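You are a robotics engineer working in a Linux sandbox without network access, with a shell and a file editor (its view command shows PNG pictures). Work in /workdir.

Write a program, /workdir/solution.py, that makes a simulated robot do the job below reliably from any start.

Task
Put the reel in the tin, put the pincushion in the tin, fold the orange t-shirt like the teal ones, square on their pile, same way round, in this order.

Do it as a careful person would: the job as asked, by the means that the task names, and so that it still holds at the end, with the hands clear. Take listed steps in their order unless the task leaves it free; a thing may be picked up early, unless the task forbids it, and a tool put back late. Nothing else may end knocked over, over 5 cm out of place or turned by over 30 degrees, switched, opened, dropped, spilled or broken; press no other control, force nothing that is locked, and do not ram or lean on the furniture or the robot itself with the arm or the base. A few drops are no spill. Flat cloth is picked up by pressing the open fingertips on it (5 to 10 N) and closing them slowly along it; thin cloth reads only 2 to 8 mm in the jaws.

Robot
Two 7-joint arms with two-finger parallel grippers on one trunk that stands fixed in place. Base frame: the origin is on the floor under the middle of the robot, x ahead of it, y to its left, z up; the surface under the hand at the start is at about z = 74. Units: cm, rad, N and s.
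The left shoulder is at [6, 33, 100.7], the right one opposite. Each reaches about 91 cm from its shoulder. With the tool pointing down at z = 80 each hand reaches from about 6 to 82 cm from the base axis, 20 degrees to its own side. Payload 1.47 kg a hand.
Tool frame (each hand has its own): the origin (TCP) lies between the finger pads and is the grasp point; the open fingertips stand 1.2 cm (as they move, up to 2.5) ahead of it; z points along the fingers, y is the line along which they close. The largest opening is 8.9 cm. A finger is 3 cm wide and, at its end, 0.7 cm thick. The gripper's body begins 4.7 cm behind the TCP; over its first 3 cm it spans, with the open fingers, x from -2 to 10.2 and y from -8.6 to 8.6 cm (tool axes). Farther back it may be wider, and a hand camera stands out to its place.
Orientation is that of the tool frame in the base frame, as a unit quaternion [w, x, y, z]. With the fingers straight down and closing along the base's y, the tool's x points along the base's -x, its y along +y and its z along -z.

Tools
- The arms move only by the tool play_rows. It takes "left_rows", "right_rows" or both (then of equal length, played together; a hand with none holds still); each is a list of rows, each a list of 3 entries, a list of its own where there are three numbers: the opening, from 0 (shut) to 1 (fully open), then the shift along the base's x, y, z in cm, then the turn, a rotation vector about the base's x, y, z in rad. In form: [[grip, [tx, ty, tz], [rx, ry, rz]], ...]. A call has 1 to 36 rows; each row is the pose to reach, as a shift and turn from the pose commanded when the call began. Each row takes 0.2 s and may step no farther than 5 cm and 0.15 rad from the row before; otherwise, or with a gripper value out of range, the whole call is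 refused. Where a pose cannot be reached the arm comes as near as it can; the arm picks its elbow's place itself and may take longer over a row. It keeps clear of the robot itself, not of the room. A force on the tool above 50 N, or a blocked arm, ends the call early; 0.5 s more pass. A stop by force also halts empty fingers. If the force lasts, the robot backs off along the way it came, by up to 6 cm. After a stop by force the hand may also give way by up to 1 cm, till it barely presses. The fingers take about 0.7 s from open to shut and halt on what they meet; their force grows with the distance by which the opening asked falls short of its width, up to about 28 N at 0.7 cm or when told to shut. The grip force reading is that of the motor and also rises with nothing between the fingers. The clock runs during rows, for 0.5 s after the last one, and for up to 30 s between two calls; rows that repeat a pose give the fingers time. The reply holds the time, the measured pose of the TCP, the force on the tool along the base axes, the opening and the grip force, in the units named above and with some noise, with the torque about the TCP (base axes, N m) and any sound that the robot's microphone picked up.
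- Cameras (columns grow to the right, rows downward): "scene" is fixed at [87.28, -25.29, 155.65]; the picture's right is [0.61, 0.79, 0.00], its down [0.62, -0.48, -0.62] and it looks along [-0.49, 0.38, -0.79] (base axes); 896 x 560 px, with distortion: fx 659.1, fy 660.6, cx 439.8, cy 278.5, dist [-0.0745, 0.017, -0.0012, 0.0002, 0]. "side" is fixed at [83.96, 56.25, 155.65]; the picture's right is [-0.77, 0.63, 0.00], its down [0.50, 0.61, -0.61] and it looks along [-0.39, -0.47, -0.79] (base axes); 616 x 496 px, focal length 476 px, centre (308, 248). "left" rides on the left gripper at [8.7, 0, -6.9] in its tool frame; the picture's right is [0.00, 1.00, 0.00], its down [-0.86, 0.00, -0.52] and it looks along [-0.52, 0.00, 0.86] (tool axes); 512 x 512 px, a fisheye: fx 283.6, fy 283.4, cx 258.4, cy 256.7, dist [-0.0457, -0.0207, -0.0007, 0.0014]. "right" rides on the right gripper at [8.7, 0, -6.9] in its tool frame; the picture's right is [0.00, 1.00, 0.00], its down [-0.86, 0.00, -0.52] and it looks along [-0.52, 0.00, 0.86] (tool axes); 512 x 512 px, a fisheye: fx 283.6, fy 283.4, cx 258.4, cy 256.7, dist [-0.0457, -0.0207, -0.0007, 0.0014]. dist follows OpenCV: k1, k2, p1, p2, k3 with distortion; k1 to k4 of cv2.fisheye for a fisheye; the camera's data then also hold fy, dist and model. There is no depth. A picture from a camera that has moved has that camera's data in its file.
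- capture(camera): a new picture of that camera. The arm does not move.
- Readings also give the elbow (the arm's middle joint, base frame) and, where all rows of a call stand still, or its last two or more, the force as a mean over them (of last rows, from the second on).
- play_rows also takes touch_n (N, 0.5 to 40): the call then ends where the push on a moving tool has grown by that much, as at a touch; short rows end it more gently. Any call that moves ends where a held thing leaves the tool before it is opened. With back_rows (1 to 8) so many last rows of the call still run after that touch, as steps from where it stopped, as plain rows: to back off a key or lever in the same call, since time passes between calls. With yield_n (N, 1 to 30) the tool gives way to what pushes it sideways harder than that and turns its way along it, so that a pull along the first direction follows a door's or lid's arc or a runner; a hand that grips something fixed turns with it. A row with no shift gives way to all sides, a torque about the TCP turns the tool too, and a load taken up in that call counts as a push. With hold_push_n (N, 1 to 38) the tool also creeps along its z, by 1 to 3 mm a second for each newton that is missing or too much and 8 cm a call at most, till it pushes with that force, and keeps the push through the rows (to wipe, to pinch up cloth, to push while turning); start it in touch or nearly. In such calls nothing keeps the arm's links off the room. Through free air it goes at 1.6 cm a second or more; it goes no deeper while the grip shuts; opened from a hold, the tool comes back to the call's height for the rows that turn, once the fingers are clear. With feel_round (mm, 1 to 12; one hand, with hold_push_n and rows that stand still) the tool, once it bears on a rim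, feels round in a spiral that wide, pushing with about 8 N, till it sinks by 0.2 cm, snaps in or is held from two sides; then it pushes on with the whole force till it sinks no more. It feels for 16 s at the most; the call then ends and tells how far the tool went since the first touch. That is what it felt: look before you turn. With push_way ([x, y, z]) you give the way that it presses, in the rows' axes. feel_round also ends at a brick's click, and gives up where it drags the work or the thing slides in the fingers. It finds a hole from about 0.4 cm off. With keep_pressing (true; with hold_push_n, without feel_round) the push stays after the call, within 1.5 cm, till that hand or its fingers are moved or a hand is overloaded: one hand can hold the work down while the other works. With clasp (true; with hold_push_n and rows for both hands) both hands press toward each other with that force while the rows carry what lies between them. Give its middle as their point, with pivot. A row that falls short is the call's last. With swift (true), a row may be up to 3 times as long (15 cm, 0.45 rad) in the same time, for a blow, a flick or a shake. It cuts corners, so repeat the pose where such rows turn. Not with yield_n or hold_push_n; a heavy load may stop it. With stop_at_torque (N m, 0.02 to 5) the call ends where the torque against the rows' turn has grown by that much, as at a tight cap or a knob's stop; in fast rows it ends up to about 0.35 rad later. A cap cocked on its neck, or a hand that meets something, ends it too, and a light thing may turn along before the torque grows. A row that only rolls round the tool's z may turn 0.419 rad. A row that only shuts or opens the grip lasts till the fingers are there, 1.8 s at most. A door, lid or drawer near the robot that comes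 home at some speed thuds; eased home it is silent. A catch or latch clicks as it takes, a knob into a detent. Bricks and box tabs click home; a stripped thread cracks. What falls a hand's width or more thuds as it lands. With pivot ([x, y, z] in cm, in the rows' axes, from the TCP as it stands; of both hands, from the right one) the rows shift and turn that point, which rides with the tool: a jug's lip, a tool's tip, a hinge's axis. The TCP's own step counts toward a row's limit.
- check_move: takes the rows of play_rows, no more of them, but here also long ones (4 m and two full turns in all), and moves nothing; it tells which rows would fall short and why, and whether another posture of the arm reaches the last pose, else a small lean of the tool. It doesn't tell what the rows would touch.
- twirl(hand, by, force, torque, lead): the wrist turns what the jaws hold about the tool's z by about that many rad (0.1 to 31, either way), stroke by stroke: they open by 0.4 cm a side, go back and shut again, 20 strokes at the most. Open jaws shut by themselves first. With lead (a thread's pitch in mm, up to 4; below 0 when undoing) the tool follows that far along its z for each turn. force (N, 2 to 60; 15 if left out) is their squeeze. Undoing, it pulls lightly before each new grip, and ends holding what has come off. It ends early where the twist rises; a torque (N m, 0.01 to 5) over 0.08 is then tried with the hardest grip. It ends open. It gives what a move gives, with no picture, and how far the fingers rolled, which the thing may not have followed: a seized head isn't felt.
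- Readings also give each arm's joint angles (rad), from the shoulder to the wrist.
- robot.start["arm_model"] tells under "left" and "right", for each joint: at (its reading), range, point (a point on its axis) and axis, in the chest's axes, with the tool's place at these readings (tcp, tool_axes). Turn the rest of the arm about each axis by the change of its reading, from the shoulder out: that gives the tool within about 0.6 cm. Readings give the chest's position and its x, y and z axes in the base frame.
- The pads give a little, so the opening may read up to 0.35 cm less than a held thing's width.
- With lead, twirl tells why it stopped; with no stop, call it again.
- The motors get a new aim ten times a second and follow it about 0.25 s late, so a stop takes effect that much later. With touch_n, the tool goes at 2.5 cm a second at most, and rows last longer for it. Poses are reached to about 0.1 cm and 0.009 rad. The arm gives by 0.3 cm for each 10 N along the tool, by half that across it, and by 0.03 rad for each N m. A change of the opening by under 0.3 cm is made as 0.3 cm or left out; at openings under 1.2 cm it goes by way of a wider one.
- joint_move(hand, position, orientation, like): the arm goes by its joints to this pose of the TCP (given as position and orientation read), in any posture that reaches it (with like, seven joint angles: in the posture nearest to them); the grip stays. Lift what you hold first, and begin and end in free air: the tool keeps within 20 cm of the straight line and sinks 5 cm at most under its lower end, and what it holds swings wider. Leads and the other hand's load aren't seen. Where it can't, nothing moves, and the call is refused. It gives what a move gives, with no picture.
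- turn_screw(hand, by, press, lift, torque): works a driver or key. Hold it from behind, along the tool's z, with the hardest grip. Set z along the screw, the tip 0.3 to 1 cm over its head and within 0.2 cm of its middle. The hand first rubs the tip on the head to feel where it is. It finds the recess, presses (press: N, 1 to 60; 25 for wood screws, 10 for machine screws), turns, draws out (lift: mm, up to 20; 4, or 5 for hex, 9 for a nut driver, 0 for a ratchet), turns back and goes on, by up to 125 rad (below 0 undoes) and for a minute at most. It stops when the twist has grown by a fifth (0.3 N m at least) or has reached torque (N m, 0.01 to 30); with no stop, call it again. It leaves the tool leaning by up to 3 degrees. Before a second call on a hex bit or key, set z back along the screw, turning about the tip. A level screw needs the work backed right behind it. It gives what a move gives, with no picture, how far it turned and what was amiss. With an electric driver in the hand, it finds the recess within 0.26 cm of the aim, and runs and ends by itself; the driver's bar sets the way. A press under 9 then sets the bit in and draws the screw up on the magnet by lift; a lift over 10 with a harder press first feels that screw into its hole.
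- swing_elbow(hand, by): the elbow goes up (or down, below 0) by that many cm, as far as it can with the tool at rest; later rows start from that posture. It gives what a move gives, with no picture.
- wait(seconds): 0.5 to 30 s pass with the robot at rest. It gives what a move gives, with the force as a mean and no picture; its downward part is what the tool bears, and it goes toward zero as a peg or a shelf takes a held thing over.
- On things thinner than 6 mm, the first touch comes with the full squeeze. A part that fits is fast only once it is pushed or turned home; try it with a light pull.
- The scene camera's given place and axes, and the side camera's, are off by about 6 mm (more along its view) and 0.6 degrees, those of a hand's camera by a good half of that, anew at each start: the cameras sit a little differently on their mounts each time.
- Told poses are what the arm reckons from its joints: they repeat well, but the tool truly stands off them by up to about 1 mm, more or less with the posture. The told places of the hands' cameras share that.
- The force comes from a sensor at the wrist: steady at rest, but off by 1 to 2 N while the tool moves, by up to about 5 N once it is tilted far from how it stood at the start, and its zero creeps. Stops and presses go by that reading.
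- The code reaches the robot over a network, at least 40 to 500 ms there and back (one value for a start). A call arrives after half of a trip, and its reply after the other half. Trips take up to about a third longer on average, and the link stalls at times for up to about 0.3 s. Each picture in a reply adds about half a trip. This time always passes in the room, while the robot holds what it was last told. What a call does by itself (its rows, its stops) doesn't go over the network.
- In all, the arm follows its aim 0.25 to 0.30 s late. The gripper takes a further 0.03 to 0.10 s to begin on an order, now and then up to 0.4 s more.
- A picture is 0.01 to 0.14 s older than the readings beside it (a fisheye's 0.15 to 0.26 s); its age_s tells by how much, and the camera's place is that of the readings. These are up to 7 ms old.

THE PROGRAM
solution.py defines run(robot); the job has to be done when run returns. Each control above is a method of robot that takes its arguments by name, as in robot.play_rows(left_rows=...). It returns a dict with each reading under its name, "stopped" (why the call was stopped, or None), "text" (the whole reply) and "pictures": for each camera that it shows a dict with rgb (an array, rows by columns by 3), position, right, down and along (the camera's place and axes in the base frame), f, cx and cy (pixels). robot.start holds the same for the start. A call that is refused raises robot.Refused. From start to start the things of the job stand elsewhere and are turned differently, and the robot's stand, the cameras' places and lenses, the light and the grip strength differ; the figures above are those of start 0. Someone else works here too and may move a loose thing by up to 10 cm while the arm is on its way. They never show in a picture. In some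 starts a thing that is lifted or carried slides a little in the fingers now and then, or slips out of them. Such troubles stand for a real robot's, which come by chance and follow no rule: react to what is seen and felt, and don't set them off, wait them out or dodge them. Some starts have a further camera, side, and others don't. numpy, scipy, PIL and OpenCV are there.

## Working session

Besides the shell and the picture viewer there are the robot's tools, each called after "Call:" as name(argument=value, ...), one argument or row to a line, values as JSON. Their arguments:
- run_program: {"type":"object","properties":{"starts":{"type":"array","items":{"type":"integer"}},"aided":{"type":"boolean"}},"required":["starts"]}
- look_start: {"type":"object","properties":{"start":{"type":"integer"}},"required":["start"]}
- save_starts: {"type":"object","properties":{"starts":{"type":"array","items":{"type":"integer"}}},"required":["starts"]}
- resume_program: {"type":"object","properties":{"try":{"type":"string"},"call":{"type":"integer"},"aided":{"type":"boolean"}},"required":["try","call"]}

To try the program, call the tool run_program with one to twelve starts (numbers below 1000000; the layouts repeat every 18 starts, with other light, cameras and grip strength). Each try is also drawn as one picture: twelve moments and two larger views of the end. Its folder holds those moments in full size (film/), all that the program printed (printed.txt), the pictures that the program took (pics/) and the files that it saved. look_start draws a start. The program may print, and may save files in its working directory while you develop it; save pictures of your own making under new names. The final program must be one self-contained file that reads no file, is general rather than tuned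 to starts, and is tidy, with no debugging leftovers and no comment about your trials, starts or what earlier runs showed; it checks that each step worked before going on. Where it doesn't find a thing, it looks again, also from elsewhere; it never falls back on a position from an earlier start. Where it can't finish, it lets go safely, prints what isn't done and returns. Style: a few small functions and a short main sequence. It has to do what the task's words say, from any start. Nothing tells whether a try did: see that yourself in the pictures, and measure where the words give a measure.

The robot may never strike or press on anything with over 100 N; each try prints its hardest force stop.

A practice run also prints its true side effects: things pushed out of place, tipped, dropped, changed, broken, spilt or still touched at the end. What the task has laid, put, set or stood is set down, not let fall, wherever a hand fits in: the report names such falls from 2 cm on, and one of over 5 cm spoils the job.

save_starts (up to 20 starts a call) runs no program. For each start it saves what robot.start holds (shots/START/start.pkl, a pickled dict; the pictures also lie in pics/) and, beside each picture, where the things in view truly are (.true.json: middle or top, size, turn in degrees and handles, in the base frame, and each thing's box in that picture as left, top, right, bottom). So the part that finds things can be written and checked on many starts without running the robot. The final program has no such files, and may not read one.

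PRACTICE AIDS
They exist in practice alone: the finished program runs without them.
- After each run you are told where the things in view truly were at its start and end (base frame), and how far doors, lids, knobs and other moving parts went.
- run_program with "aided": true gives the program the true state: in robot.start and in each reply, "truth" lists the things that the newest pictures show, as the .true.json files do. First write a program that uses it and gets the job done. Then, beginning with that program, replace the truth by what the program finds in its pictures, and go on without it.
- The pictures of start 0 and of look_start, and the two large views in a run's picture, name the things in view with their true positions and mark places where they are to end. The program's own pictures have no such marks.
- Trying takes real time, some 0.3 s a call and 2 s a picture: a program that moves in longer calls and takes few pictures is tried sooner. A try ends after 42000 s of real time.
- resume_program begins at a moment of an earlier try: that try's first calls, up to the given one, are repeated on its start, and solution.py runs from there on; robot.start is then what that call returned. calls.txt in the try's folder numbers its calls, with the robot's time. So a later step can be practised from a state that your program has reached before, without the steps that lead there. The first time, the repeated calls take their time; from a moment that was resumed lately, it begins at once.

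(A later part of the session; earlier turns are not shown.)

```bash
cd /workdir; cat src/c_tin.py src/d_shape.py
```

```text
# ---------------------------------------------------------------- looking round

def overlook(hand, target, height):
    """A pose from which the hand's camera sees the target from about that far above."""
    way = outward(hand, target)
    for tilt in range(8, 71, 2):
        z, sight = lean(way, tilt), lean(way, tilt - 8)
        eye = at(target, TABLE) - sight * height
        p = eye - 8.7 * wrist_axes(hand, eye, z)[:, 0] + 6.9 * z
        p += way * max(0, 44 - gap(p, SHOULDER[hand]))
        if np.linalg.norm(wrist(hand, p, z)) < REACH:
            break
    return p, rolled(hand, p, z, 0)


class Scene:
    """What is known of the table and where the things were last seen."""

    def __init__(self, rig):
        self.rig, self.last, self.picture = rig, {}, None
        pictures = [dict(rig.state['pictures'][h], jaws=rig.opening(h)) for h in HANDS]
        for hand in HANDS:
            rig.unwind(hand, np.array([48., 27. * SIDE[hand], 108.]), 24)
        pictures = [rig.picture(h) for h in HANDS] + pictures
        self.table = Table(pictures)
        for name in SEEN_AT:
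            self.last[name] = next(filter(None, (see(name, p, self.table) for p in pictures)), None)

    def view(self, target, height, hand=None):
        """A picture of the target from above, taken by the given hand or else the nearer one."""
        hand = hand or nearest_hand(target)
        self.rig.reach({hand: overlook(hand, target, height)})
        self.picture = self.rig.picture(hand)
        return self.picture

    def find(self, name, hand=None):
        """Look closely at a thing where it was last seen; if it isn't there, search the table."""
        height = 40 if name in ('pile', 'shirt') else 30
        hands = [hand] if hand else HANDS
        lookouts = [(h, SHOULDER[h] + far * np.array([np.cos(a), np.sin(a), 0]))
                    for far in (60, 76) for a in (0, -.8, .6) for h in hands if a * SIDE[h] < .5 or h == 'right']
        for lookout in [None] + lookouts:
            if lookout:
                self.last[name] = see(name, self.view(lookout[1], 46, lookout[0]), self.table) or self.last[name]
            for _ in range(3):
                guess = self.last[name]
                if guess is None:
                    break
                self.last[name] = thing = see(name, self.view(guess.middle, height, hand), self.table, guess.middle)
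                if thing and gap(thing.middle, guess.middle) < 5:
                    return thing
        raise Failed(f'the {name} was not found')


# ---------------------------------------------------------------- reel and pincushion

WIDTH = {'reel': 3., 'pincushion': 4.2}


def standing(p, turn, clearance):
    """The TCP's place when the pads' ends are at p and the fingertips clear the table by so much."""
    z = turn.apply(UP)
    return at(p - 1.2 * z, TABLE + clearance - TIPS * z[2] + 1.5 * np.hypot(z[0], z[1]))


def tilt_of(turn):
    return np.degrees(np.arccos(np.clip(-turn.apply(UP)[2], -1, 1)))


def grips(name, thing, hand, picture):
    """Ways to take a thing as (orientation, width), those with free room and little lean first."""
    view = Map(picture, thing.middle, 9, .2)
    clutter = (view.saturation > .35) & (thing.distance(view.points) > .8)
    if name == 'reel':
        ways = [(across(thing.way), 3., 0), (thing.way, 4.4, 12)]
    else:
        ways = [(Rot.from_rotvec(UP * a).apply(across(outward(hand, thing.middle))), 4.2, 5 * abs(a))
                for a in np.linspace(-1.5, 1.5, 9)]
    rated = []
    for closing, width, dislike in ways:
        turn = upright(hand, at(thing.middle, TABLE + 6), closing)
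        if turn is not None:
            fingers = Thing(thing.middle, closing, width + 5, 3.6).distance(view.points) < 0
            rated.append((dislike + tilt_of(turn) + 8 * view.area(clutter & fingers), turn, width))
    return [r[1:] for r in sorted(rated, key=lambda r: r[0])]


def holds(rig, hand, width):
    return abs(rig.opening(hand) - width) < 1.6


def pick(rig, scene, name, hand):
    """Take the reel or the pincushion; returns its width in the jaws and the tool's lean, or None."""
    thing = scene.find(name, hand)
    ways = grips(name, thing, hand, rig.picture(hand))
    if not ways:
        return None
    turn, width = ways[0]
    p = standing(thing.middle, turn, .4)
    rig.reach({hand: (p + 7 * UP, turn, width + 2.2)})
    again = see(name, rig.picture(hand), scene.table, thing.middle)
    if again and gap(again.middle, thing.middle) > 1.5:
        scene.last[name] = again
        return None
    rig.move({hand: (p, turn, None)}, step=2, touch_n=6)
    if rig.place(hand)[2] < p[2] + .8:
        rig.move({hand: (None, None, 0, 2)})
    if rig.jaws[hand] or not holds(rig, hand, width):
        rig.move({hand: [(None, None, width + 2.2), (p + 10 * UP, None, None)]})
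        return None
    rig.move({hand: (p + 10 * UP, None, None)}, step=2.5)
    return width, tilt_of(turn)


def set_down(rig, hand, spot, turn, floor, width):
    """Lower what the hand holds until it stands on the floor at spot, let go and rise."""
    p = standing(spot, turn, floor + .4)
    rig.reach({hand: (p + 8 * UP, turn)})
    if holds(rig, hand, width):
        rig.move({hand: (p + 3.5 * UP, turn, None)}, step=2.5)
        rig.move({hand: (p - .3 * UP, turn, None)}, step=1, touch_n=3)
        rig.move({hand: [(None, None, width + 1.4, 3), (p + 10 * UP, None, None)]}, step=2.5)
    rig.move({hand: (None, None, OPEN)})


def free_spot(scene, hand):
    """A clear place on the table that both hands reach, for passing a thing on."""
    spots = np.array([scene.table.spot(s, d) for s in range(-50, 51, 2) for d in range(6, 30, 2)])
    room = np.min([t.distance(spots) for t in scene.last.values() if t], axis=0)
    far = [max(gap(p, SHOULDER[OTHER[hand]]), gap(p, SHOULDER[hand])) for p in spots]
    return spots[np.argmin(far + 10 * np.maximum(7 - room, 0))]


def slot(scene, name, tin):
    """The place in the tin for a thing: in the half that the other thing leaves free."""
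    other = scene.last['reel' if name == 'pincushion' else 'pincushion']
    inside = other and tin.distance(other.middle) < 0
    halves = [tin.middle + sign * 2.9 * tin.way for sign in (1, -1)]
    return max(halves, key=lambda p: gap(p, other.middle) if inside else -np.linalg.norm(p[:2]))


def put_in_tin(rig, scene, name):
    for _ in range(8):
        tin = scene.find('tin')
        thing = scene.find(name)
        if tin.distance(thing.middle) < -1:
            return
        hand = nearest_hand(thing.middle, tin.middle)
        passing = max(gap(t.middle, SHOULDER[hand]) for t in (thing, tin)) > 78
        hand = nearest_hand(thing.middle) if passing else hand
        passing = passing and hand != nearest_hand(tin.middle)
        held = pick(rig, scene, name, hand)
        if not held:
            rig.move({hand: (None, None, OPEN)})
            continue
        width, tilt = held
        if passing:
            spot = free_spot(scene, hand)
            closings, floor = [across(outward(hand, spot))], 0
        else:
            tin = scene.find('tin', hand)
            spot, closings, floor = slot(scene, name, tin), [across(tin.way), tin.way], .4
        turns = [upright(hand, at(spot, TABLE + 8), c, tilt) for c in closings]
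        turn = min((t for t in turns if t is not None), key=lambda t: tilt_of(t) // 12)
        set_down(rig, hand, spot, turn, floor, width)
        scene.last[name] = Thing(spot, tin.way, 4, 4)
    raise Failed(f'the {name} could not be put in the tin')



# ---------------------------------------------------------------- the shirt's shape

# halves of outlines, as (how far from the hem, how far from the middle line)
FLAT = np.array([(0, 15.7), (25.5, 15.7), (24.5, 20), (31.5, 25), (38.5, 14.5), (43, 7), (41, 4), (40.5, 0)])
LANE = np.array([(-1, 18), (21, 18), (23, 19.5), (30, 25.5), (42, 25.5), (49, 12)])    # what a lay sweeps
WIDE_LANE = np.array([(-1, 18), (13, 18), (15, 23.5), (35, 25.5), (50, 25.5)])         # with the hem landing aside
HEM_DEPTH = 45.5    # how far from the table's edge the hem lies for folding
PILE_HEIGHT = 4.2


class Frame:
    """A place on the table with a direction; for the flat shirt, the middle of its hem and the way to its collar."""

    def __init__(self, origin, way):
        self.origin, self.way, self.left = at(origin, TABLE), level(way), across(way)

    def spot(self, along, side=0):
        return self.origin + along * self.way + side * self.left

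    def local(self, points):
        return (points - self.origin) @ np.array([self.way, self.left]).T

    def moved(self, along):
        return Frame(self.spot(along), self.way)

    def reversed(self):
        return Frame(self.origin, -self.way)

    def toward(self, other, share):
        return Frame(self.origin + (other.origin - self.origin) * share, turned(self.way, angle(self.way, other.way) * share))

    def near(self, other, distance, degrees):
        return gap(self.origin, other.origin) < distance and abs(angle(self.way, other.way)) < degrees

    def box(self, length=23., width=19.):
        return Thing(self.origin, self.way, length, width)


def outside(half, points):
    """How far points (along, side) lie outside the outline that has the given half."""
    outline = np.concatenate([half, half[::-1] * (1, -1)]).astype('f4')
    return -np.array([cv2.pointPolygonTest(outline, (float(a), float(b)), True) for a, b in points])


def fit(half, rim, frame):
    """The frame near the given one in which the outline fits the rim's points best."""
    def moved(x):
        way = turned(frame.way, 3 * x[2])
        return Frame(frame.spot(20) + at(x, 0) - 20 * way, way)

    x = np.ones(3) * .1
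    for scale in (2., .5):
        x = least_squares(lambda x: outside(half, moved(x - 10).local(rim)), x + 10, loss='cauchy', f_scale=scale,
                          diff_step=.01, max_nfev=15).x - 10
    return moved(x)


def settle(frame, lacks):
    """The frame near the given one that leaves little of the lacks, which are lengths that count above 0."""
    def moved(x):
        return Frame(frame.origin + at(x, 0), turned(frame.way, 5 * x[2]))

    return moved(least_squares(lambda x: np.r_[.08 * (x - 20), np.maximum(lacks(moved(x - 20)), 0)], np.full(3, 20.),
                               diff_step=.01, max_nfev=25).x - 20)


def rectangle(cloth, way):
    """The rectangle that fits the cloth's hull, with its direction near the given one."""
    frame = Frame(cloth.mean(0), way)
    hull = cv2.convexHull(frame.local(cloth).astype('f4'))[:, 0]
    edges = (np.roll(hull, -1, 0) - hull) @ [1, 1j]
    frame = Frame(frame.origin, turned(way, np.angle(np.abs(edges) @ np.exp(4j * np.angle(edges)), deg=True) / 4))
    m = cv2.moments(cv2.convexHull(frame.local(cloth).astype('f4')))
    return Thing(frame.spot(m['m10'] / m['m00'], m['m01'] / m['m00']), frame.way,
                 np.sqrt(12 * m['mu20'] / m['m00']), np.sqrt(12 * m['mu02'] / m['m00']))


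def extent(frame, cloth, direction, offset, band=.8):
    """How far the cloth reaches along a direction from the frame's origin, on the line at offset to its left."""
    q = Frame(frame.origin, direction).local(cloth)
    return q[np.abs(q[:, 1] - offset) < band, 0].max(initial=-np.inf)


def look_at_cloth(scene, target, height=48, lift=.4, colours=('orange',)):
    """Points of the cloth that lies so far above the table, and of its free rim."""
    view = Map(scene.view(target, height), at(target, TABLE + lift), 44, .2)
    depth = scene.table.depth(view.points)
    mask = see_shirt(view, (depth > -3) & (depth < 66) & (scene.last['tin'].distance(view.points) > 0), colours)
    if mask is None:
        raise Failed('the cloth is not where it was left')
    scene.last['pile' if 'teal' in colours else 'shirt'] = view.box(mask)
    rim = mask & ~ndimage.binary_erosion(mask) & ndimage.binary_erosion(view.seen, iterations=3) & (depth > 1)
    return view.points[mask], view.points[rim][::3]


def see_folded(scene, frame, lift, colours):
    """The frame at the middle of folded cloth that lies about at the given frame, and the cloth's points."""
    for _ in range(3):
        cloth, _ = look_at_cloth(scene, frame.origin, 40, lift, colours)
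        box, guess = rectangle(cloth, frame.way), frame
        frame = Frame(box.middle, box.way)
        if gap(frame.origin, guess.origin) < 7:
            break
    return frame, cloth


# ---------------------------------------------------------------- making room

def radius(p):
    return min(gap(p, SHOULDER[hand]) for hand in HANDS)


def stretch(frame, along, apart):
    """How far the farther hand is from its shoulder when both hold the shirt so far from its hem and so far apart."""
    return max(gap(frame.spot(along, -SIDE[hand] * apart / 2), SHOULDER[hand]) for hand in HANDS)


def room(frame, half, thing):
    return outside(half, frame.local(thing.outline())).min()


def space(a, b):
    """The gap between two rectangles (below 0: they overlap)."""
    return min(a.distance(b.outline()).min(), b.distance(a.outline()).min())


def press(rig, hand, p, force):
    """Lower a hand onto what lies at p or a little below, until it presses with about that force."""
    free = rig.force(hand)[2]
    rig.move({hand: (p + 2 * UP, None, None)})
    rig.move({hand: (p - .6 * UP, None, None)}, step=.5, touch_n=3)
    for _ in range(4):
        missing = force - rig.force(hand)[2] + free
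        if abs(missing) < 1.5:
            break
        rig.move({hand: (rig.place(hand) - np.clip(missing / 15, -.3, .4) * UP, None, None)})


def slide(rig, here, there, top=0.):
    """Press the open fingertips on cloth at one frame's origin and slide it along to the other frame."""
    hand = nearest_hand(here.origin, there.origin)
    far = max(here, there, key=lambda frame: gap(frame.origin, SHOULDER[hand]))
    camera = angle(far.way, outward(hand, far.origin))

    def pose(frame, clearance):
        p, turn, _ = touching(hand, frame.origin, clearance, turned(frame.way, camera))
        return p + 1.2 * turn.apply(UP), turn, OPEN

    rig.reach({hand: pose(here, top + 7)})
    low = pose(here, top)[0]
    press(rig, hand, low, 5)
    top += rig.place(hand)[2] - low[2]
    count = 2 + int(gap(here.origin, there.origin) / 6 + abs(angle(here.way, there.way)) / 25)
    rig.move({hand: [pose(here.toward(there, share), top) for share in np.linspace(0, 1, count)]}, step=2)
    rig.move({hand: (rig.place(hand) + 6 * UP, None, None)})


class Pile:
    """The teal pile, which is slid about as a whole, also with the shirt on it."""

    def __init__(self, rig, scene):
        self.rig, self.scene, self.loaded = rig, scene, False
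        found = scene.find('pile')
        self.frame = Frame(found.middle, found.way)
        self.home = self.look()

    def look(self):
        colours = ('teal', 'orange') if self.loaded else ('teal',)
        self.frame, _ = see_folded(self.scene, self.frame, PILE_HEIGHT + self.loaded, colours)
        return self.frame

    def slide_to(self, goal, distance=2., degrees=8.):
        for _ in range(4):
            if self.look().near(goal, distance, degrees):
                return
            slide(self.rig, self.frame, goal, PILE_HEIGHT + .7 * self.loaded)
            self.frame = goal
        raise Failed('the pile did not slide to its place')


def shortfall(lane):
    """By how much the hands fall short of laying the hem at the lane's end and folding it there."""
    return next((short for short in np.arange(0, 35, .5)
                 if stretch(lane, 2 + short, 26) < 85.5 and radius(lane.spot(2 + short)) < 86), 35)


def choose_lanes(scene):
    """Where the shirt is first laid, hem away from the robot, and where it is then laid flat for folding.

    Both are the same unless one hand hardly reaches onto the table; then the second runs along the table's edge.
    """
    table, tin, pile = scene.table, scene.last['tin'], scene.last['pile']

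    def cost(frame, effort):
        return 9 * max(2 - room(frame, LANE, pile), 0) + .25 * max(1 - room(frame, WIDE_LANE, tin), 0) + effort

    start = pile.middle @ table.left
    first = min((Frame(table.spot(start + s, HEM_DEPTH), -table.inward) for s in range(15, 60)),
                key=lambda f: cost(f, .3 * stretch(f, 7, 26) + 3 * max(stretch(f, 25, 44) - 86, 0)))
    if min(shortfall(first), shortfall(Frame(table.spot(0, HEM_DEPTH), first.way))) < 14:
        return first, first
    way = -table.left * SIDE[OTHER[nearest_hand(first.origin)]]
    return first, min((Frame(table.spot(start + s, d), way) for s in range(45, 75) for d in range(20, 27)),
                      key=lambda f: cost(f, 3 * max(stretch(f, 2, 26) - 83, stretch(f, 43, 26) - 88, 0)
                                         - table.depth(f.origin) + .6 * f.origin @ way))


def slide_tin(rig, scene, goal):
    """Take the tin by its rim and slide it to the goal."""
    tin = scene.last['tin']
    hand, shift = nearest_hand(tin.middle, goal), at(goal - tin.middle, 0)
    walls = [(tin.middle + sign * (size / 2 - .4) * normal, normal, dislike) for sign in (1, -1)
             for normal, size, dislike in ((across(tin.way), tin.width, 0), (tin.way, tin.length, 25))]
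    rated = []
    for p, normal, dislike in walls:
        turn = upright(hand, at(max(p, p + shift, key=lambda p: gap(p, SHOULDER[hand])), TABLE + 8), normal)
        if turn is not None:
            rated.append((dislike + tilt_of(turn), tips_at(p, turn, 1.5), turn))
    if not rated:
        return
    _, p, turn = min(rated, key=lambda r: r[0])
    rig.reach({hand: (p + 7 * UP, turn, 2.6)})
    rig.move({hand: (p + 3 * UP, None, None)})
    rig.move({hand: (p, None, None)}, step=1.5, touch_n=6)
    if rig.place(hand)[2] < p[2] + .8:
        rig.move({hand: [(None, None, 0), (p + shift, None, None), (None, None, 2.6)]}, step=1.5)
    rig.move({hand: (rig.place(hand) + 8 * UP, None, None)}, step=2.5)
    tin.middle = tin.middle + shift


def make_room(rig, scene, pile):
    """Slide the pile and the tin aside where they keep the hands from the shirt; returns the lanes."""
    def clearance(shift):
        moved = Thing(tin.middle + shift, tin.way, tin.length, tin.width)
        return min(room(first, WIDE_LANE, moved), room(lane, LANE, moved))

    table, (first, lane) = scene.table, choose_lanes(scene)
    aside = first.origin @ table.left
    if first is lane and aside > 10:
        aside = min(aside, table.free_to_right(scene.view(pile.frame.origin, 40), pile.frame.origin) - 13)
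        if aside > 3:
            pile.slide_to(Frame(pile.frame.origin - aside * table.left, table.inward), 3, 12)
            first, lane = choose_lanes(scene)
    for _ in range(3):
        tin = scene.find('tin')
        if clearance(0) > 0:
            break
        shifts = [table.left * s + table.inward * d for s in range(22) for d in range(-14, 17, 2)
                  if d >= min(0, 11 - table.depth(tin.middle))]
        slide_tin(rig, scene, tin.middle + min(shifts, key=lambda s: np.linalg.norm(s) + 9 * max(1.2 - clearance(s), 0)
                                               + max(radius(tin.middle + s) - 74, 0)))
    return first, lane


def return_tin(rig, scene, home):
    for _ in range(4):
        if gap(scene.find('tin').middle, home) < 1.5:
            return
        slide_tin(rig, scene, home)
    raise Failed('the tin is not back in its place')
```

```bash
cd /workdir; cat src/e_air.py src/f_fold.py
```

```text
# ---------------------------------------------------------------- holding cloth

def has_cloth(rig, *hands):
    return all(.1 < rig.opening(hand) < 1.8 for hand in hands)


def pinch(rig, grips, depth, scoop=0):
    """Gather an edge of the cloth with one or both hands; grips gives each (edge point, inward way, camera's side).

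    The inner finger pins the cloth so far from its edge while the outer one, lower by the scoop, sweeps up to it.
    """
    width, starts, ends = depth + 1.9, {}, {}
    for hand, (edge, inward, camera) in grips.items():
        p, turn, _ = touching(hand, edge + depth * inward, -.05, camera, scoop * np.sign(across(camera) @ inward))
        ends[hand] = p + UP * width / 2 * abs(turn.apply([0, 1, 0])[2])
        starts[hand] = ends[hand] - inward * width / 2, turn
    rig.reach({hand: (p + 5 * UP, turn, width) for hand, (p, turn) in starts.items()})
    free = {hand: rig.force(hand)[2] for hand in grips}
    rig.move({hand: (p, None, None, 3) for hand, (p, _) in starts.items()})
    closing = {}
    for hand, (p, _) in starts.items():
        z = rig.place(hand)[2] - np.clip((7 - rig.force(hand)[2] + free[hand]) / 22, -.6, .4)
        closing[hand] = [(at(p, z), None, None), (at(ends[hand], z), None, 0, 3)]
    rig.move(closing)
    if not has_cloth(rig, *grips):
        let_go(rig, {hand: -inward * 2 for hand, (_, inward, _) in grips.items()})
        return False
    return True


def let_go(rig, sweeps, width=3.2):
    """Open the hands, sweep each along its vector so that the gathered edge lies down, and rise."""
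    ways = {}
    for hand, sweep in sweeps.items():
        p = rig.place(hand) + UP * width / 2 * abs(rig.turn(hand).apply([0, 1, 0])[2])
        ways[hand] = [(p, None, width), (p + sweep, None, None, 1 + int(np.linalg.norm(sweep) / 2)), (p + sweep + 9 * UP, None, None)]
    rig.move(ways, step=3.6)


def spread(frame, span, cameras, path):
    """Waypoints for both hands, span apart across the frame, from (along, clearance) pairs."""
    return {hand: [carrying(hand, frame.spot(along, SIDE[hand] * span / 2), clearance, cameras[hand])
                   for along, clearance in path] for hand in HANDS}


# ---------------------------------------------------------------- opening the shirt by its sleeves

HANG = np.array([59., 17., 131.])     # where the left hand holds the shirt up
HANG_WAY = np.array([-.47, .88, 0.])  # where the held tip points then, so that the other sleeve hangs toward the right hand


def find_flap(scene, toward=None):
    """The flap that sticks out farthest from the heap, or toward a given side: its middle and the way it points."""
    heap = scene.find('shirt')
    view = Map(scene.picture, at(heap.middle, TABLE + 1), 36, .2)
    mask = see_shirt(view, scene.table.covers(view.points))
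    cloth, blunt = view.points[mask], view.points[view.morph(mask, cv2.MORPH_OPEN, 5 if toward is None else 2.5)]
    tip = blunt[(np.linalg.norm(blunt - cloth.mean(0), axis=1) if toward is None else blunt @ toward).argmax()]
    flap = cloth[np.linalg.norm(cloth - tip, axis=1) < (6 if toward is None else 4.2)].mean(0)
    return flap, level(unit(tip - flap) + unit(tip - cloth.mean(0)))


def take_flap(rig, p, way):
    """Grip a flap across, with the left hand if it can; returns the hand and whether the tip is on the camera's side."""
    rated = []
    for hand, side, twist in product(HANDS, (1, -1), (0, 15, -15, 30, -30)):
        camera = side * turned(way, twist)
        turn = squared(hand, at(p, TABLE + 6), camera, beside(hand, p, across(camera)))
        if turn is not None:
            strain = tilt_of(turn) + max(abs(roll_of(hand, p, turn)) - 125, 0) + 20 * (side != SIDE[hand])
            rated.append((strain + .8 * abs(twist) + 55 * (hand == 'right'), hand, side, turn))
    if not rated:
        raise Failed('the shirt is out of reach')
    _, hand, side, turn = min(rated, key=lambda r: r[0])
    slant = turn.apply(UP) @ way
    low = tips_at(p + way * (.7 + 2 * max(slant, 0)), turn, .3 - .3 * abs(slant))
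    rig.reach({hand: (low + 6 * UP, turn, 5.6)})
    rig.move({hand: [(low, None, None, 3), (None, None, 0)]})
    return hand, side


def rise(rig, hand):
    """A waypoint that lifts the shirt off the table."""
    here = rig.place(hand)
    return carrying(hand, here - 6 * outward(hand, here), 38, rig.turn(hand).apply([1, 0, 0]) + 1e-3 * outward(hand, here))


def pass_flap(rig, scene, lane, side):
    """Lay the flap that the right hand holds within the left hand's reach, pointing to the table's edge."""
    inward, spot = scene.table.inward, lane.spot(HEM_DEPTH - 8)
    camera = -side * inward
    rig.move({'right': [rise(rig, 'right'), carrying('right', spot + 30 * inward, 42, camera),
                        carrying('right', spot + 5 * inward, 8, camera), carrying('right', spot, .5, camera),
                        (None, None, 5.), carrying('right', spot, 9, camera)]})
    scene.last['shirt'] = Thing(spot + 14 * inward, inward, 36, 18)


def take_sleeve(rig, scene, lane, toward):
    """Get the heap's outermost flap into the left hand; returns whether its tip is on the camera's side."""
    for _ in range(5):
        hand, side = take_flap(rig, *find_flap(scene, toward))
        if not has_cloth(rig, hand):
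            let_go(rig, {hand: 0 * UP}, 5.6)
        elif hand == 'left':
            return side
        else:
            pass_flap(rig, scene, lane, side)
            toward = -scene.table.inward
    raise Failed('the shirt could not be picked up')


def side_look(target, z, back, tilt=58, jaws=OPEN):
    """The right hand's pose at height z that points at the target from so far away."""
    p = at(target - back * outward('right', target), z)
    return p, rolled('right', p, lean(outward('right', p), tilt), 0), jaws


def lowest_ray(picture, top, ahead):
    """The line of sight to the hanging shirt that dips most steeply in the direction ahead, or None."""
    view = Map(picture, top - 42 * UP, 28, .15, rows=-UP, columns=across(ahead))
    found = view.blobs(view.morph(view.colour('orange'), cv2.MORPH_OPEN, .6), 8)
    if not found:
        return None
    cloth = view.points[found[0]]
    low = cloth[cloth[:, 2] < cloth[:, 2].min() + .4]
    return unit(low[np.linalg.norm(low - low[low[:, 2].argmin()], axis=1) < 4].mean(0) - picture['position'])


def lowest_tip(rig, top):
    """The lowest tip of the shirt that hangs from top, from two looks of the right hand side by side; or None."""
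    ahead, eyes, rays = turned(outward('right', top), -15), [], []
    p, turn, _ = side_look(top, 92, 14, 63)
    for shift in (-7, 7):
        rig.move({'right': [(p + shift * across(ahead), turn, OPEN), (None, None, None)]})
        picture = rig.picture('right')
        eyes.append(np.array(picture['position']))
        rays.append(lowest_ray(picture, top, ahead))
        if rays[-1] is None:
            return None
    far = np.linalg.lstsq(np.stack([rays[0], -rays[1]], 1), eyes[1] - eyes[0], rcond=None)[0]
    a, b = (eye + f * ray for eye, f, ray in zip(eyes, far, rays))
    return (a + b) / 2 if np.linalg.norm(a - b) < 2.5 and gap(a, top) < 15 and a[2] > TABLE + 6 else None


def take_other_sleeve(rig, side):
    """Hold the shirt up with the left hand and grip its lowest tip with the right one."""
    top = HANG - 8 * HANG_WAY - 4 * outward('left', HANG)
    turn = squared('left', HANG, side * HANG_WAY, outward('left', HANG))
    rig.move({'left': [rise(rig, 'left'), (HANG, turn, None), (None, None, None, 2)],
              'right': [(None, None, OPEN), side_look(top - 7 * across(outward('right', top)), 92, 17)]})
    for attempt in range(4):
        if not has_cloth(rig, 'left'):
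            break
        tip = lowest_tip(rig, top)
        if tip is None:
            rig.move({'left': (HANG - 5 * UP, None, None)})
        else:
            z = tip[2] + 2 + .6 * attempt
            rig.move({'right': [side_look(tip, z + 1.5, 8, 70, 5.), side_look(tip, z, -.3, 71, 5.), (None, None, 0)]}, step=4)
            if has_cloth(rig, *HANDS):
                return True
            rig.move({'right': [(None, None, 5.), side_look(tip, z, 9, 68)]})
    return False


def open_by_sleeves(rig, scene, lane, toward):
    """Take the shirt by both sleeves and lay it down with its hem flat and away from the robot."""
    table, side = scene.table, take_sleeve(rig, scene, lane, toward)
    if not take_other_sleeve(rig, side):
        rig.move({'right': rig.rest('right')})
        put_down(rig, scene)
        return False
    span = np.linalg.norm(np.subtract(*[rig.place(h) + 1.5 * rig.turn(h).apply(UP) for h in HANDS])) + 3
    frame = Frame(lane.spot(HEM_DEPTH, 2.5), table.inward)
    far = next((d for d in range(31, 0, -1) if stretch(frame.moved(d).reversed(), 0, span) < 88), 0)
    near = np.clip(far - 26, -3, 4)
    rig.move(spread(frame, span, {'left': side * table.left, 'right': table.left},
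                    [(far, 37), (far, 28), (near, 14), (near / 2 + 4, 10), (9, 1.5)]), step=4.2)
    let_go(rig, {hand: table.left * SIDE[hand] for hand in HANDS}, 3.5)
    return True


# ---------------------------------------------------------------- laying it flat by its hem

def hem_corners(cloth, rim, ahead):
    """The ends of the cloth's straight far edge, for the left and the right hand; None if it is no hem."""
    def on_edge(way):
        return np.sum(rim @ way > (cloth @ way).max() - 1.2)

    frame = Frame(cloth.mean(0), max((turned(ahead, a) for a in range(-36, 37, 2)), key=on_edge))
    q = frame.local(cloth)
    far = q[q[:, 0] > q[:, 0].max() - 3.]
    sides = np.sort(far[:, 1])
    run = max(np.split(sides, np.flatnonzero(np.diff(sides) > 1) + 1), key=np.ptp)
    if not 27 < np.ptp(run) < 35:
        return None
    return {hand: frame.spot(extent(frame, cloth, frame.way, end - 2.5 * SIDE[hand]), end)
            for hand, end in (('left', run[-1]), ('right', run[0]))}


def lay_by_hem(rig, corners, now, lane):
    """Lift the shirt by the corners of its hem, so that it hangs open, and lay it collar first in the lane."""
    hem = Frame((corners['left'] + corners['right']) / 2, -across(corners['left'] - corners['right']))
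    if not pinch(rig, {h: (corners[h] - 2 * hem.way, -SIDE[h] * hem.left, hem.way) for h in HANDS}, 2.8):
        return False
    span = min(gap(*corners.values()) - 3.6, 26.4)
    lifted, start = now.moved(43).reversed(), lane.moved(max(43, 38 + shortfall(lane))).reversed()
    length = gap(start.origin, lane.spot(2 + shortfall(lane)))
    ways = spread(hem, span, dict.fromkeys(HANDS, hem.way), [(-4, 10)])
    for frame in (lifted.toward(start, share) for share in np.linspace(0, 1, 4)):
        for hand, way in spread(frame, span, dict.fromkeys(HANDS, frame.way), [(0, 46)]).items():
            ways[hand] += way
    rig.move(ways, step=4.6)
    rig.move(spread(start, span, dict.fromkeys(HANDS, start.way), [(0, 39), (30, 4), (length, .8)]), step=4)
    let_go(rig, dict.fromkeys(HANDS, 0 * UP), 4.4)
    return True


def lies_flat(scene, frame, cloth, rim):
    """Whether the shirt lies face down with its body smooth and its shoulders out."""
    q = frame.local(rim)
    body = np.abs(outside(FLAT, q[q[:, 0] < 22]))
    view = Map(scene.picture, frame.spot(24), 14, .3)
    shoulders = [extent(frame, cloth, frame.way, side, 2) for side in (-6, 6)]
    out = all(along > 39 or scene.table.depth(frame.spot(along, side)) < 1 for along, side in zip(shoulders, (-6, 6)))
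    return len(body) > 60 and np.percentile(body, 85) < 2 and out and view.area(view.colour('yellow')) < 10


def lay_out(rig, scene, first, lane):
    """Bring the shirt from its heap to lie flat and face down in the lane; returns its frame and its points."""
    now, toward, laid = None, None, False
    for _ in range(8):
        if now is None:
            now = first if open_by_sleeves(rig, scene, first, toward) else None
            toward, laid = scene.table.left, False
            continue
        cloth, rim = look_at_cloth(scene, now.spot(24 if laid else 29), 48 if laid else 40)
        if laid:
            frame = fit(FLAT, rim, lane.moved(shortfall(lane)))
            if lies_flat(scene, frame, cloth, rim):
                return frame, cloth
        corners = hem_corners(cloth, rim, -now.way)
        if corners is None:
            now = None
        elif lay_by_hem(rig, corners, now, lane):
            now, laid = lane, True
    raise Failed('the shirt could not be laid out flat')


# ---------------------------------------------------------------- folding

SLEEVE_LIFT, SLEEVE_DRAW = 4., 1.5
CREASE = 8.1        # how far from the middle line the sides are folded
APART = 13.6        # how far apart the hands hold an end of the folded shirt
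OVERLAP = 5.7       # how far beyond the hem the hands take the shoulders


def half_widths(frame, cloth, sign, stations):
    return np.array([extent(frame, cloth, sign * frame.left, -sign * along) for along in stations])


def turn_in(rig, frame, edge, end, lift):
    """Pinch a point of the shirt's side, lift it till the cloth hangs free, and lay it over at end."""
    inward, depth = -np.sign(frame.local(edge)[1]) * frame.left, 3.
    start = edge + depth * inward
    hand, half = handiest(start, end), gap(start, end) / 2
    camera = beside(hand, (start + end) / 2, inward)
    if not pinch(rig, {hand: (edge, inward, camera)}, depth):
        return
    sideways, lengthways = inward * (inward @ (end - start)), frame.way * (frame.way @ (end - start))
    for over, along, clearance in [(.22, 0, .45 * half + 3), (.55, 0, half + 1.5 + lift),
                                   (.8, .4, .55 * half + 3 + .4 * lift), (1, 1, 1.9)]:
        rig.move({hand: touching(hand, start + over * sideways + along * lengthways, clearance, camera)}, step=3.6)
        stage(frame)
    let_go(rig, {hand: 3.5 * inward})


def fold_sleeve(rig, table, frame, cloth, sign):
    """Turn one side of the shirt in by its sleeve."""
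    stations = np.arange(25, 37, .5)
    widths = half_widths(frame, cloth, sign, stations)
    best = np.argmax(widths - .3 * np.abs(stations - 30))
    along, width = stations[best], widths[best]
    if sign * frame.left @ table.inward < -.5:
        width = min(width, table.depth(frame.spot(along)) - 3.2)
    turn_in(rig, frame, frame.spot(along, sign * width),
            frame.spot(along + SLEEVE_DRAW, sign * (2 * CREASE - width + 4.3)), SLEEVE_LIFT)


def fold_corner(rig, frame, cloth, sign):
    """Turn in a corner of the hem that has not followed its sleeve."""
    q = frame.local(cloth) * (1, sign)
    along = q[np.argmax(q[:, 1] - .35 * q[:, 0]), 0] + 2.2
    turn_in(rig, frame, frame.spot(along, sign * half_widths(frame, cloth, sign, [along])[0]), frame.spot(3, sign * 3.5), 2)


def see_strip(scene, frame):
    """The frame and the points of the shirt with its sides folded in."""
    cloth, _ = look_at_cloth(scene, frame.spot(22), 46, .7)
    box = rectangle(cloth, frame.way)
    middle = Frame(box.middle, box.way)
    return middle.moved(-extent(middle, cloth, -box.way, 0, 2)), cloth


def fold_sides(rig, scene, frame, cloth):
    """Fold both sides in; returns the frame and the points of the strip."""
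    for attempt in range(5):
        sleeves = [sign for sign in (-1, 1) if half_widths(frame, cloth, sign, range(24, 37)).max() > CREASE + 6]
        corners = [sign for sign in (-1, 1) if half_widths(frame, cloth, sign, range(1, 10)).max() > 11.2]
        if sleeves:
            for sign in sleeves:
                fold_sleeve(rig, scene.table, frame, cloth, sign)
        elif corners and attempt < 3:
            for sign in corners:
                fold_corner(rig, frame, cloth, sign)
        else:
            return strip, cloth
        strip, cloth = see_strip(scene, frame)
    raise Failed('the sides of the shirt are not folded in')


class Pair:
    """Both hands side by side on an end of the shirt, closing along it; the frames point away from the robot."""

    def __init__(self, rig, frames):
        def rolls(hand):
            return [abs(angle(outward(hand, self.spot(hand, f)), SIDE[hand] * f.left)) for f in frames]

        self.rig, self.sides = rig, {hand: SIDE[hand] if max(rolls(hand)) < 156 else -SIDE[hand] for hand in HANDS}

    @staticmethod
    def spot(hand, frame):
        return frame.spot(0, SIDE[hand] * APART / 2)

    def camera(self, hand, frame):
        """Outside if the wrist rolls so far; with a camera between the hands, the wrists lean apart."""
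        apart = .27 * (self.sides['left'] == self.sides['right'])
        return self.sides[hand] * (frame.left - apart * SIDE[hand] * UP)

    def take(self, frame, cloth, scoop):
        """Pinch the cloth's near end; returns how far along the frame each hand holds it, or None."""
        ends = {hand: -extent(frame, cloth, -frame.way, -SIDE[hand] * APART / 2) for hand in HANDS}
        grips = {hand: (self.spot(hand, frame.moved(end)), frame.way, self.camera(hand, frame)) for hand, end in ends.items()}
        return {hand: end + 3 for hand, end in ends.items()} if pinch(self.rig, grips, 3, scoop) else None

    def carry(self, path, offsets, step):
        """Go through (frame, clearance, scoop, least rows), each hand at its offset along the frame."""
        self.rig.move({hand: [(*touching(hand, self.spot(hand, frame.moved(offsets[hand])), clearance,
                                         self.camera(hand, frame), -scoop * self.sides[hand]), rows)
                              for frame, clearance, scoop, rows in path] for hand in HANDS}, step=step)
        return has_cloth(self.rig, *HANDS)


def pull_in(frame):
    """How far the strip is drawn toward its collar, so that both hands reach beyond its hem."""
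    pulls = np.arange(22, 5, -2)
    return float(np.interp(81, [stretch(frame, pull - OVERLAP - 3, APART) for pull in pulls], pulls))


def place_strip(rig, scene, frame, cloth):
    """Slide the strip to where its shoulders lie on the table and both hands can fold it."""
    def lacks(middle):
        strip = middle.moved(-21)
        pull = pull_in(strip)
        corners = np.array([strip.spot(along, side) for along in (0, 46) for side in (-9, 9)])
        return [2 * (.5 - scene.table.depth(corners).min()),
                1 - min(space(middle.moved(pull / 2 - 2).box(40 + pull, 20), scene.last[name]) for name in ('tin', 'pile')) - 8,
                29 - min(gap(strip.spot(38 + pull, -SIDE[h] * APART / 2), SHOULDER[OTHER[h]]) for h in HANDS),
                stretch(strip, pull - OVERLAP - 3, APART) - 84, stretch(strip, 41, APART) - 80, stretch(strip, 39 + pull, APART) - 84]

    for _ in range(3):
        goal = settle(frame.moved(21), lambda f: [*lacks(f), .3 * abs(frame.local(f.spot(-17))[1])])
        if max(lacks(frame.moved(21))) < 1.5 or goal.near(frame.moved(21), 1, 3):
            break
        along, side = frame.local(goal.spot(21)) - (42, 0)
        lead = 12 if along < -abs(side) else 32
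        slide(rig, frame.moved(lead), goal.moved(lead - 21))
        frame, cloth = see_strip(scene, goal.moved(-21))
    return frame, cloth


def fold_across(rig, frame, cloth):
    """Bring the shoulders over and a little beyond the hem; returns the frame of the folded shirt, or None."""
    pull = pull_in(frame)
    start, back, end = (frame.moved(along).reversed() for along in (40, 37.5 + pull, pull - OVERLAP))
    pair = Pair(rig, [back, end])
    held = pair.take(start, cloth, 6)
    if held is None:
        return None
    middle = np.mean([*held.values()])
    back = back.moved(middle)
    pair.carry([(start.moved(middle), 2, 0, 1), (back, 9, 0, 1), (back.toward(end, .25), 13, 0, 1),
                (back.toward(end, .7), 9, 0, 1), (end, 2.6, 0, 1)], {hand: held[hand] - middle for hand in HANDS}, 3.2)
    let_go(rig, dict.fromkeys(HANDS, 4 * end.way - 1.2 * UP))
    return end.moved(-8)


def fold(rig, scene, frame, cloth):
    """Fold the flat shirt; returns the frame at the middle of the bundle, pointing to its collar."""
    frame, cloth = fold_sides(rig, scene, frame, cloth)
    for _ in range(3):
        frame, cloth = place_strip(rig, scene, frame, cloth)
        bundle = fold_across(rig, frame, cloth)
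        if bundle:
            return bundle
        frame, cloth = see_strip(scene, frame)
    raise Failed('the shoulders of the shirt could not be gripped')
```

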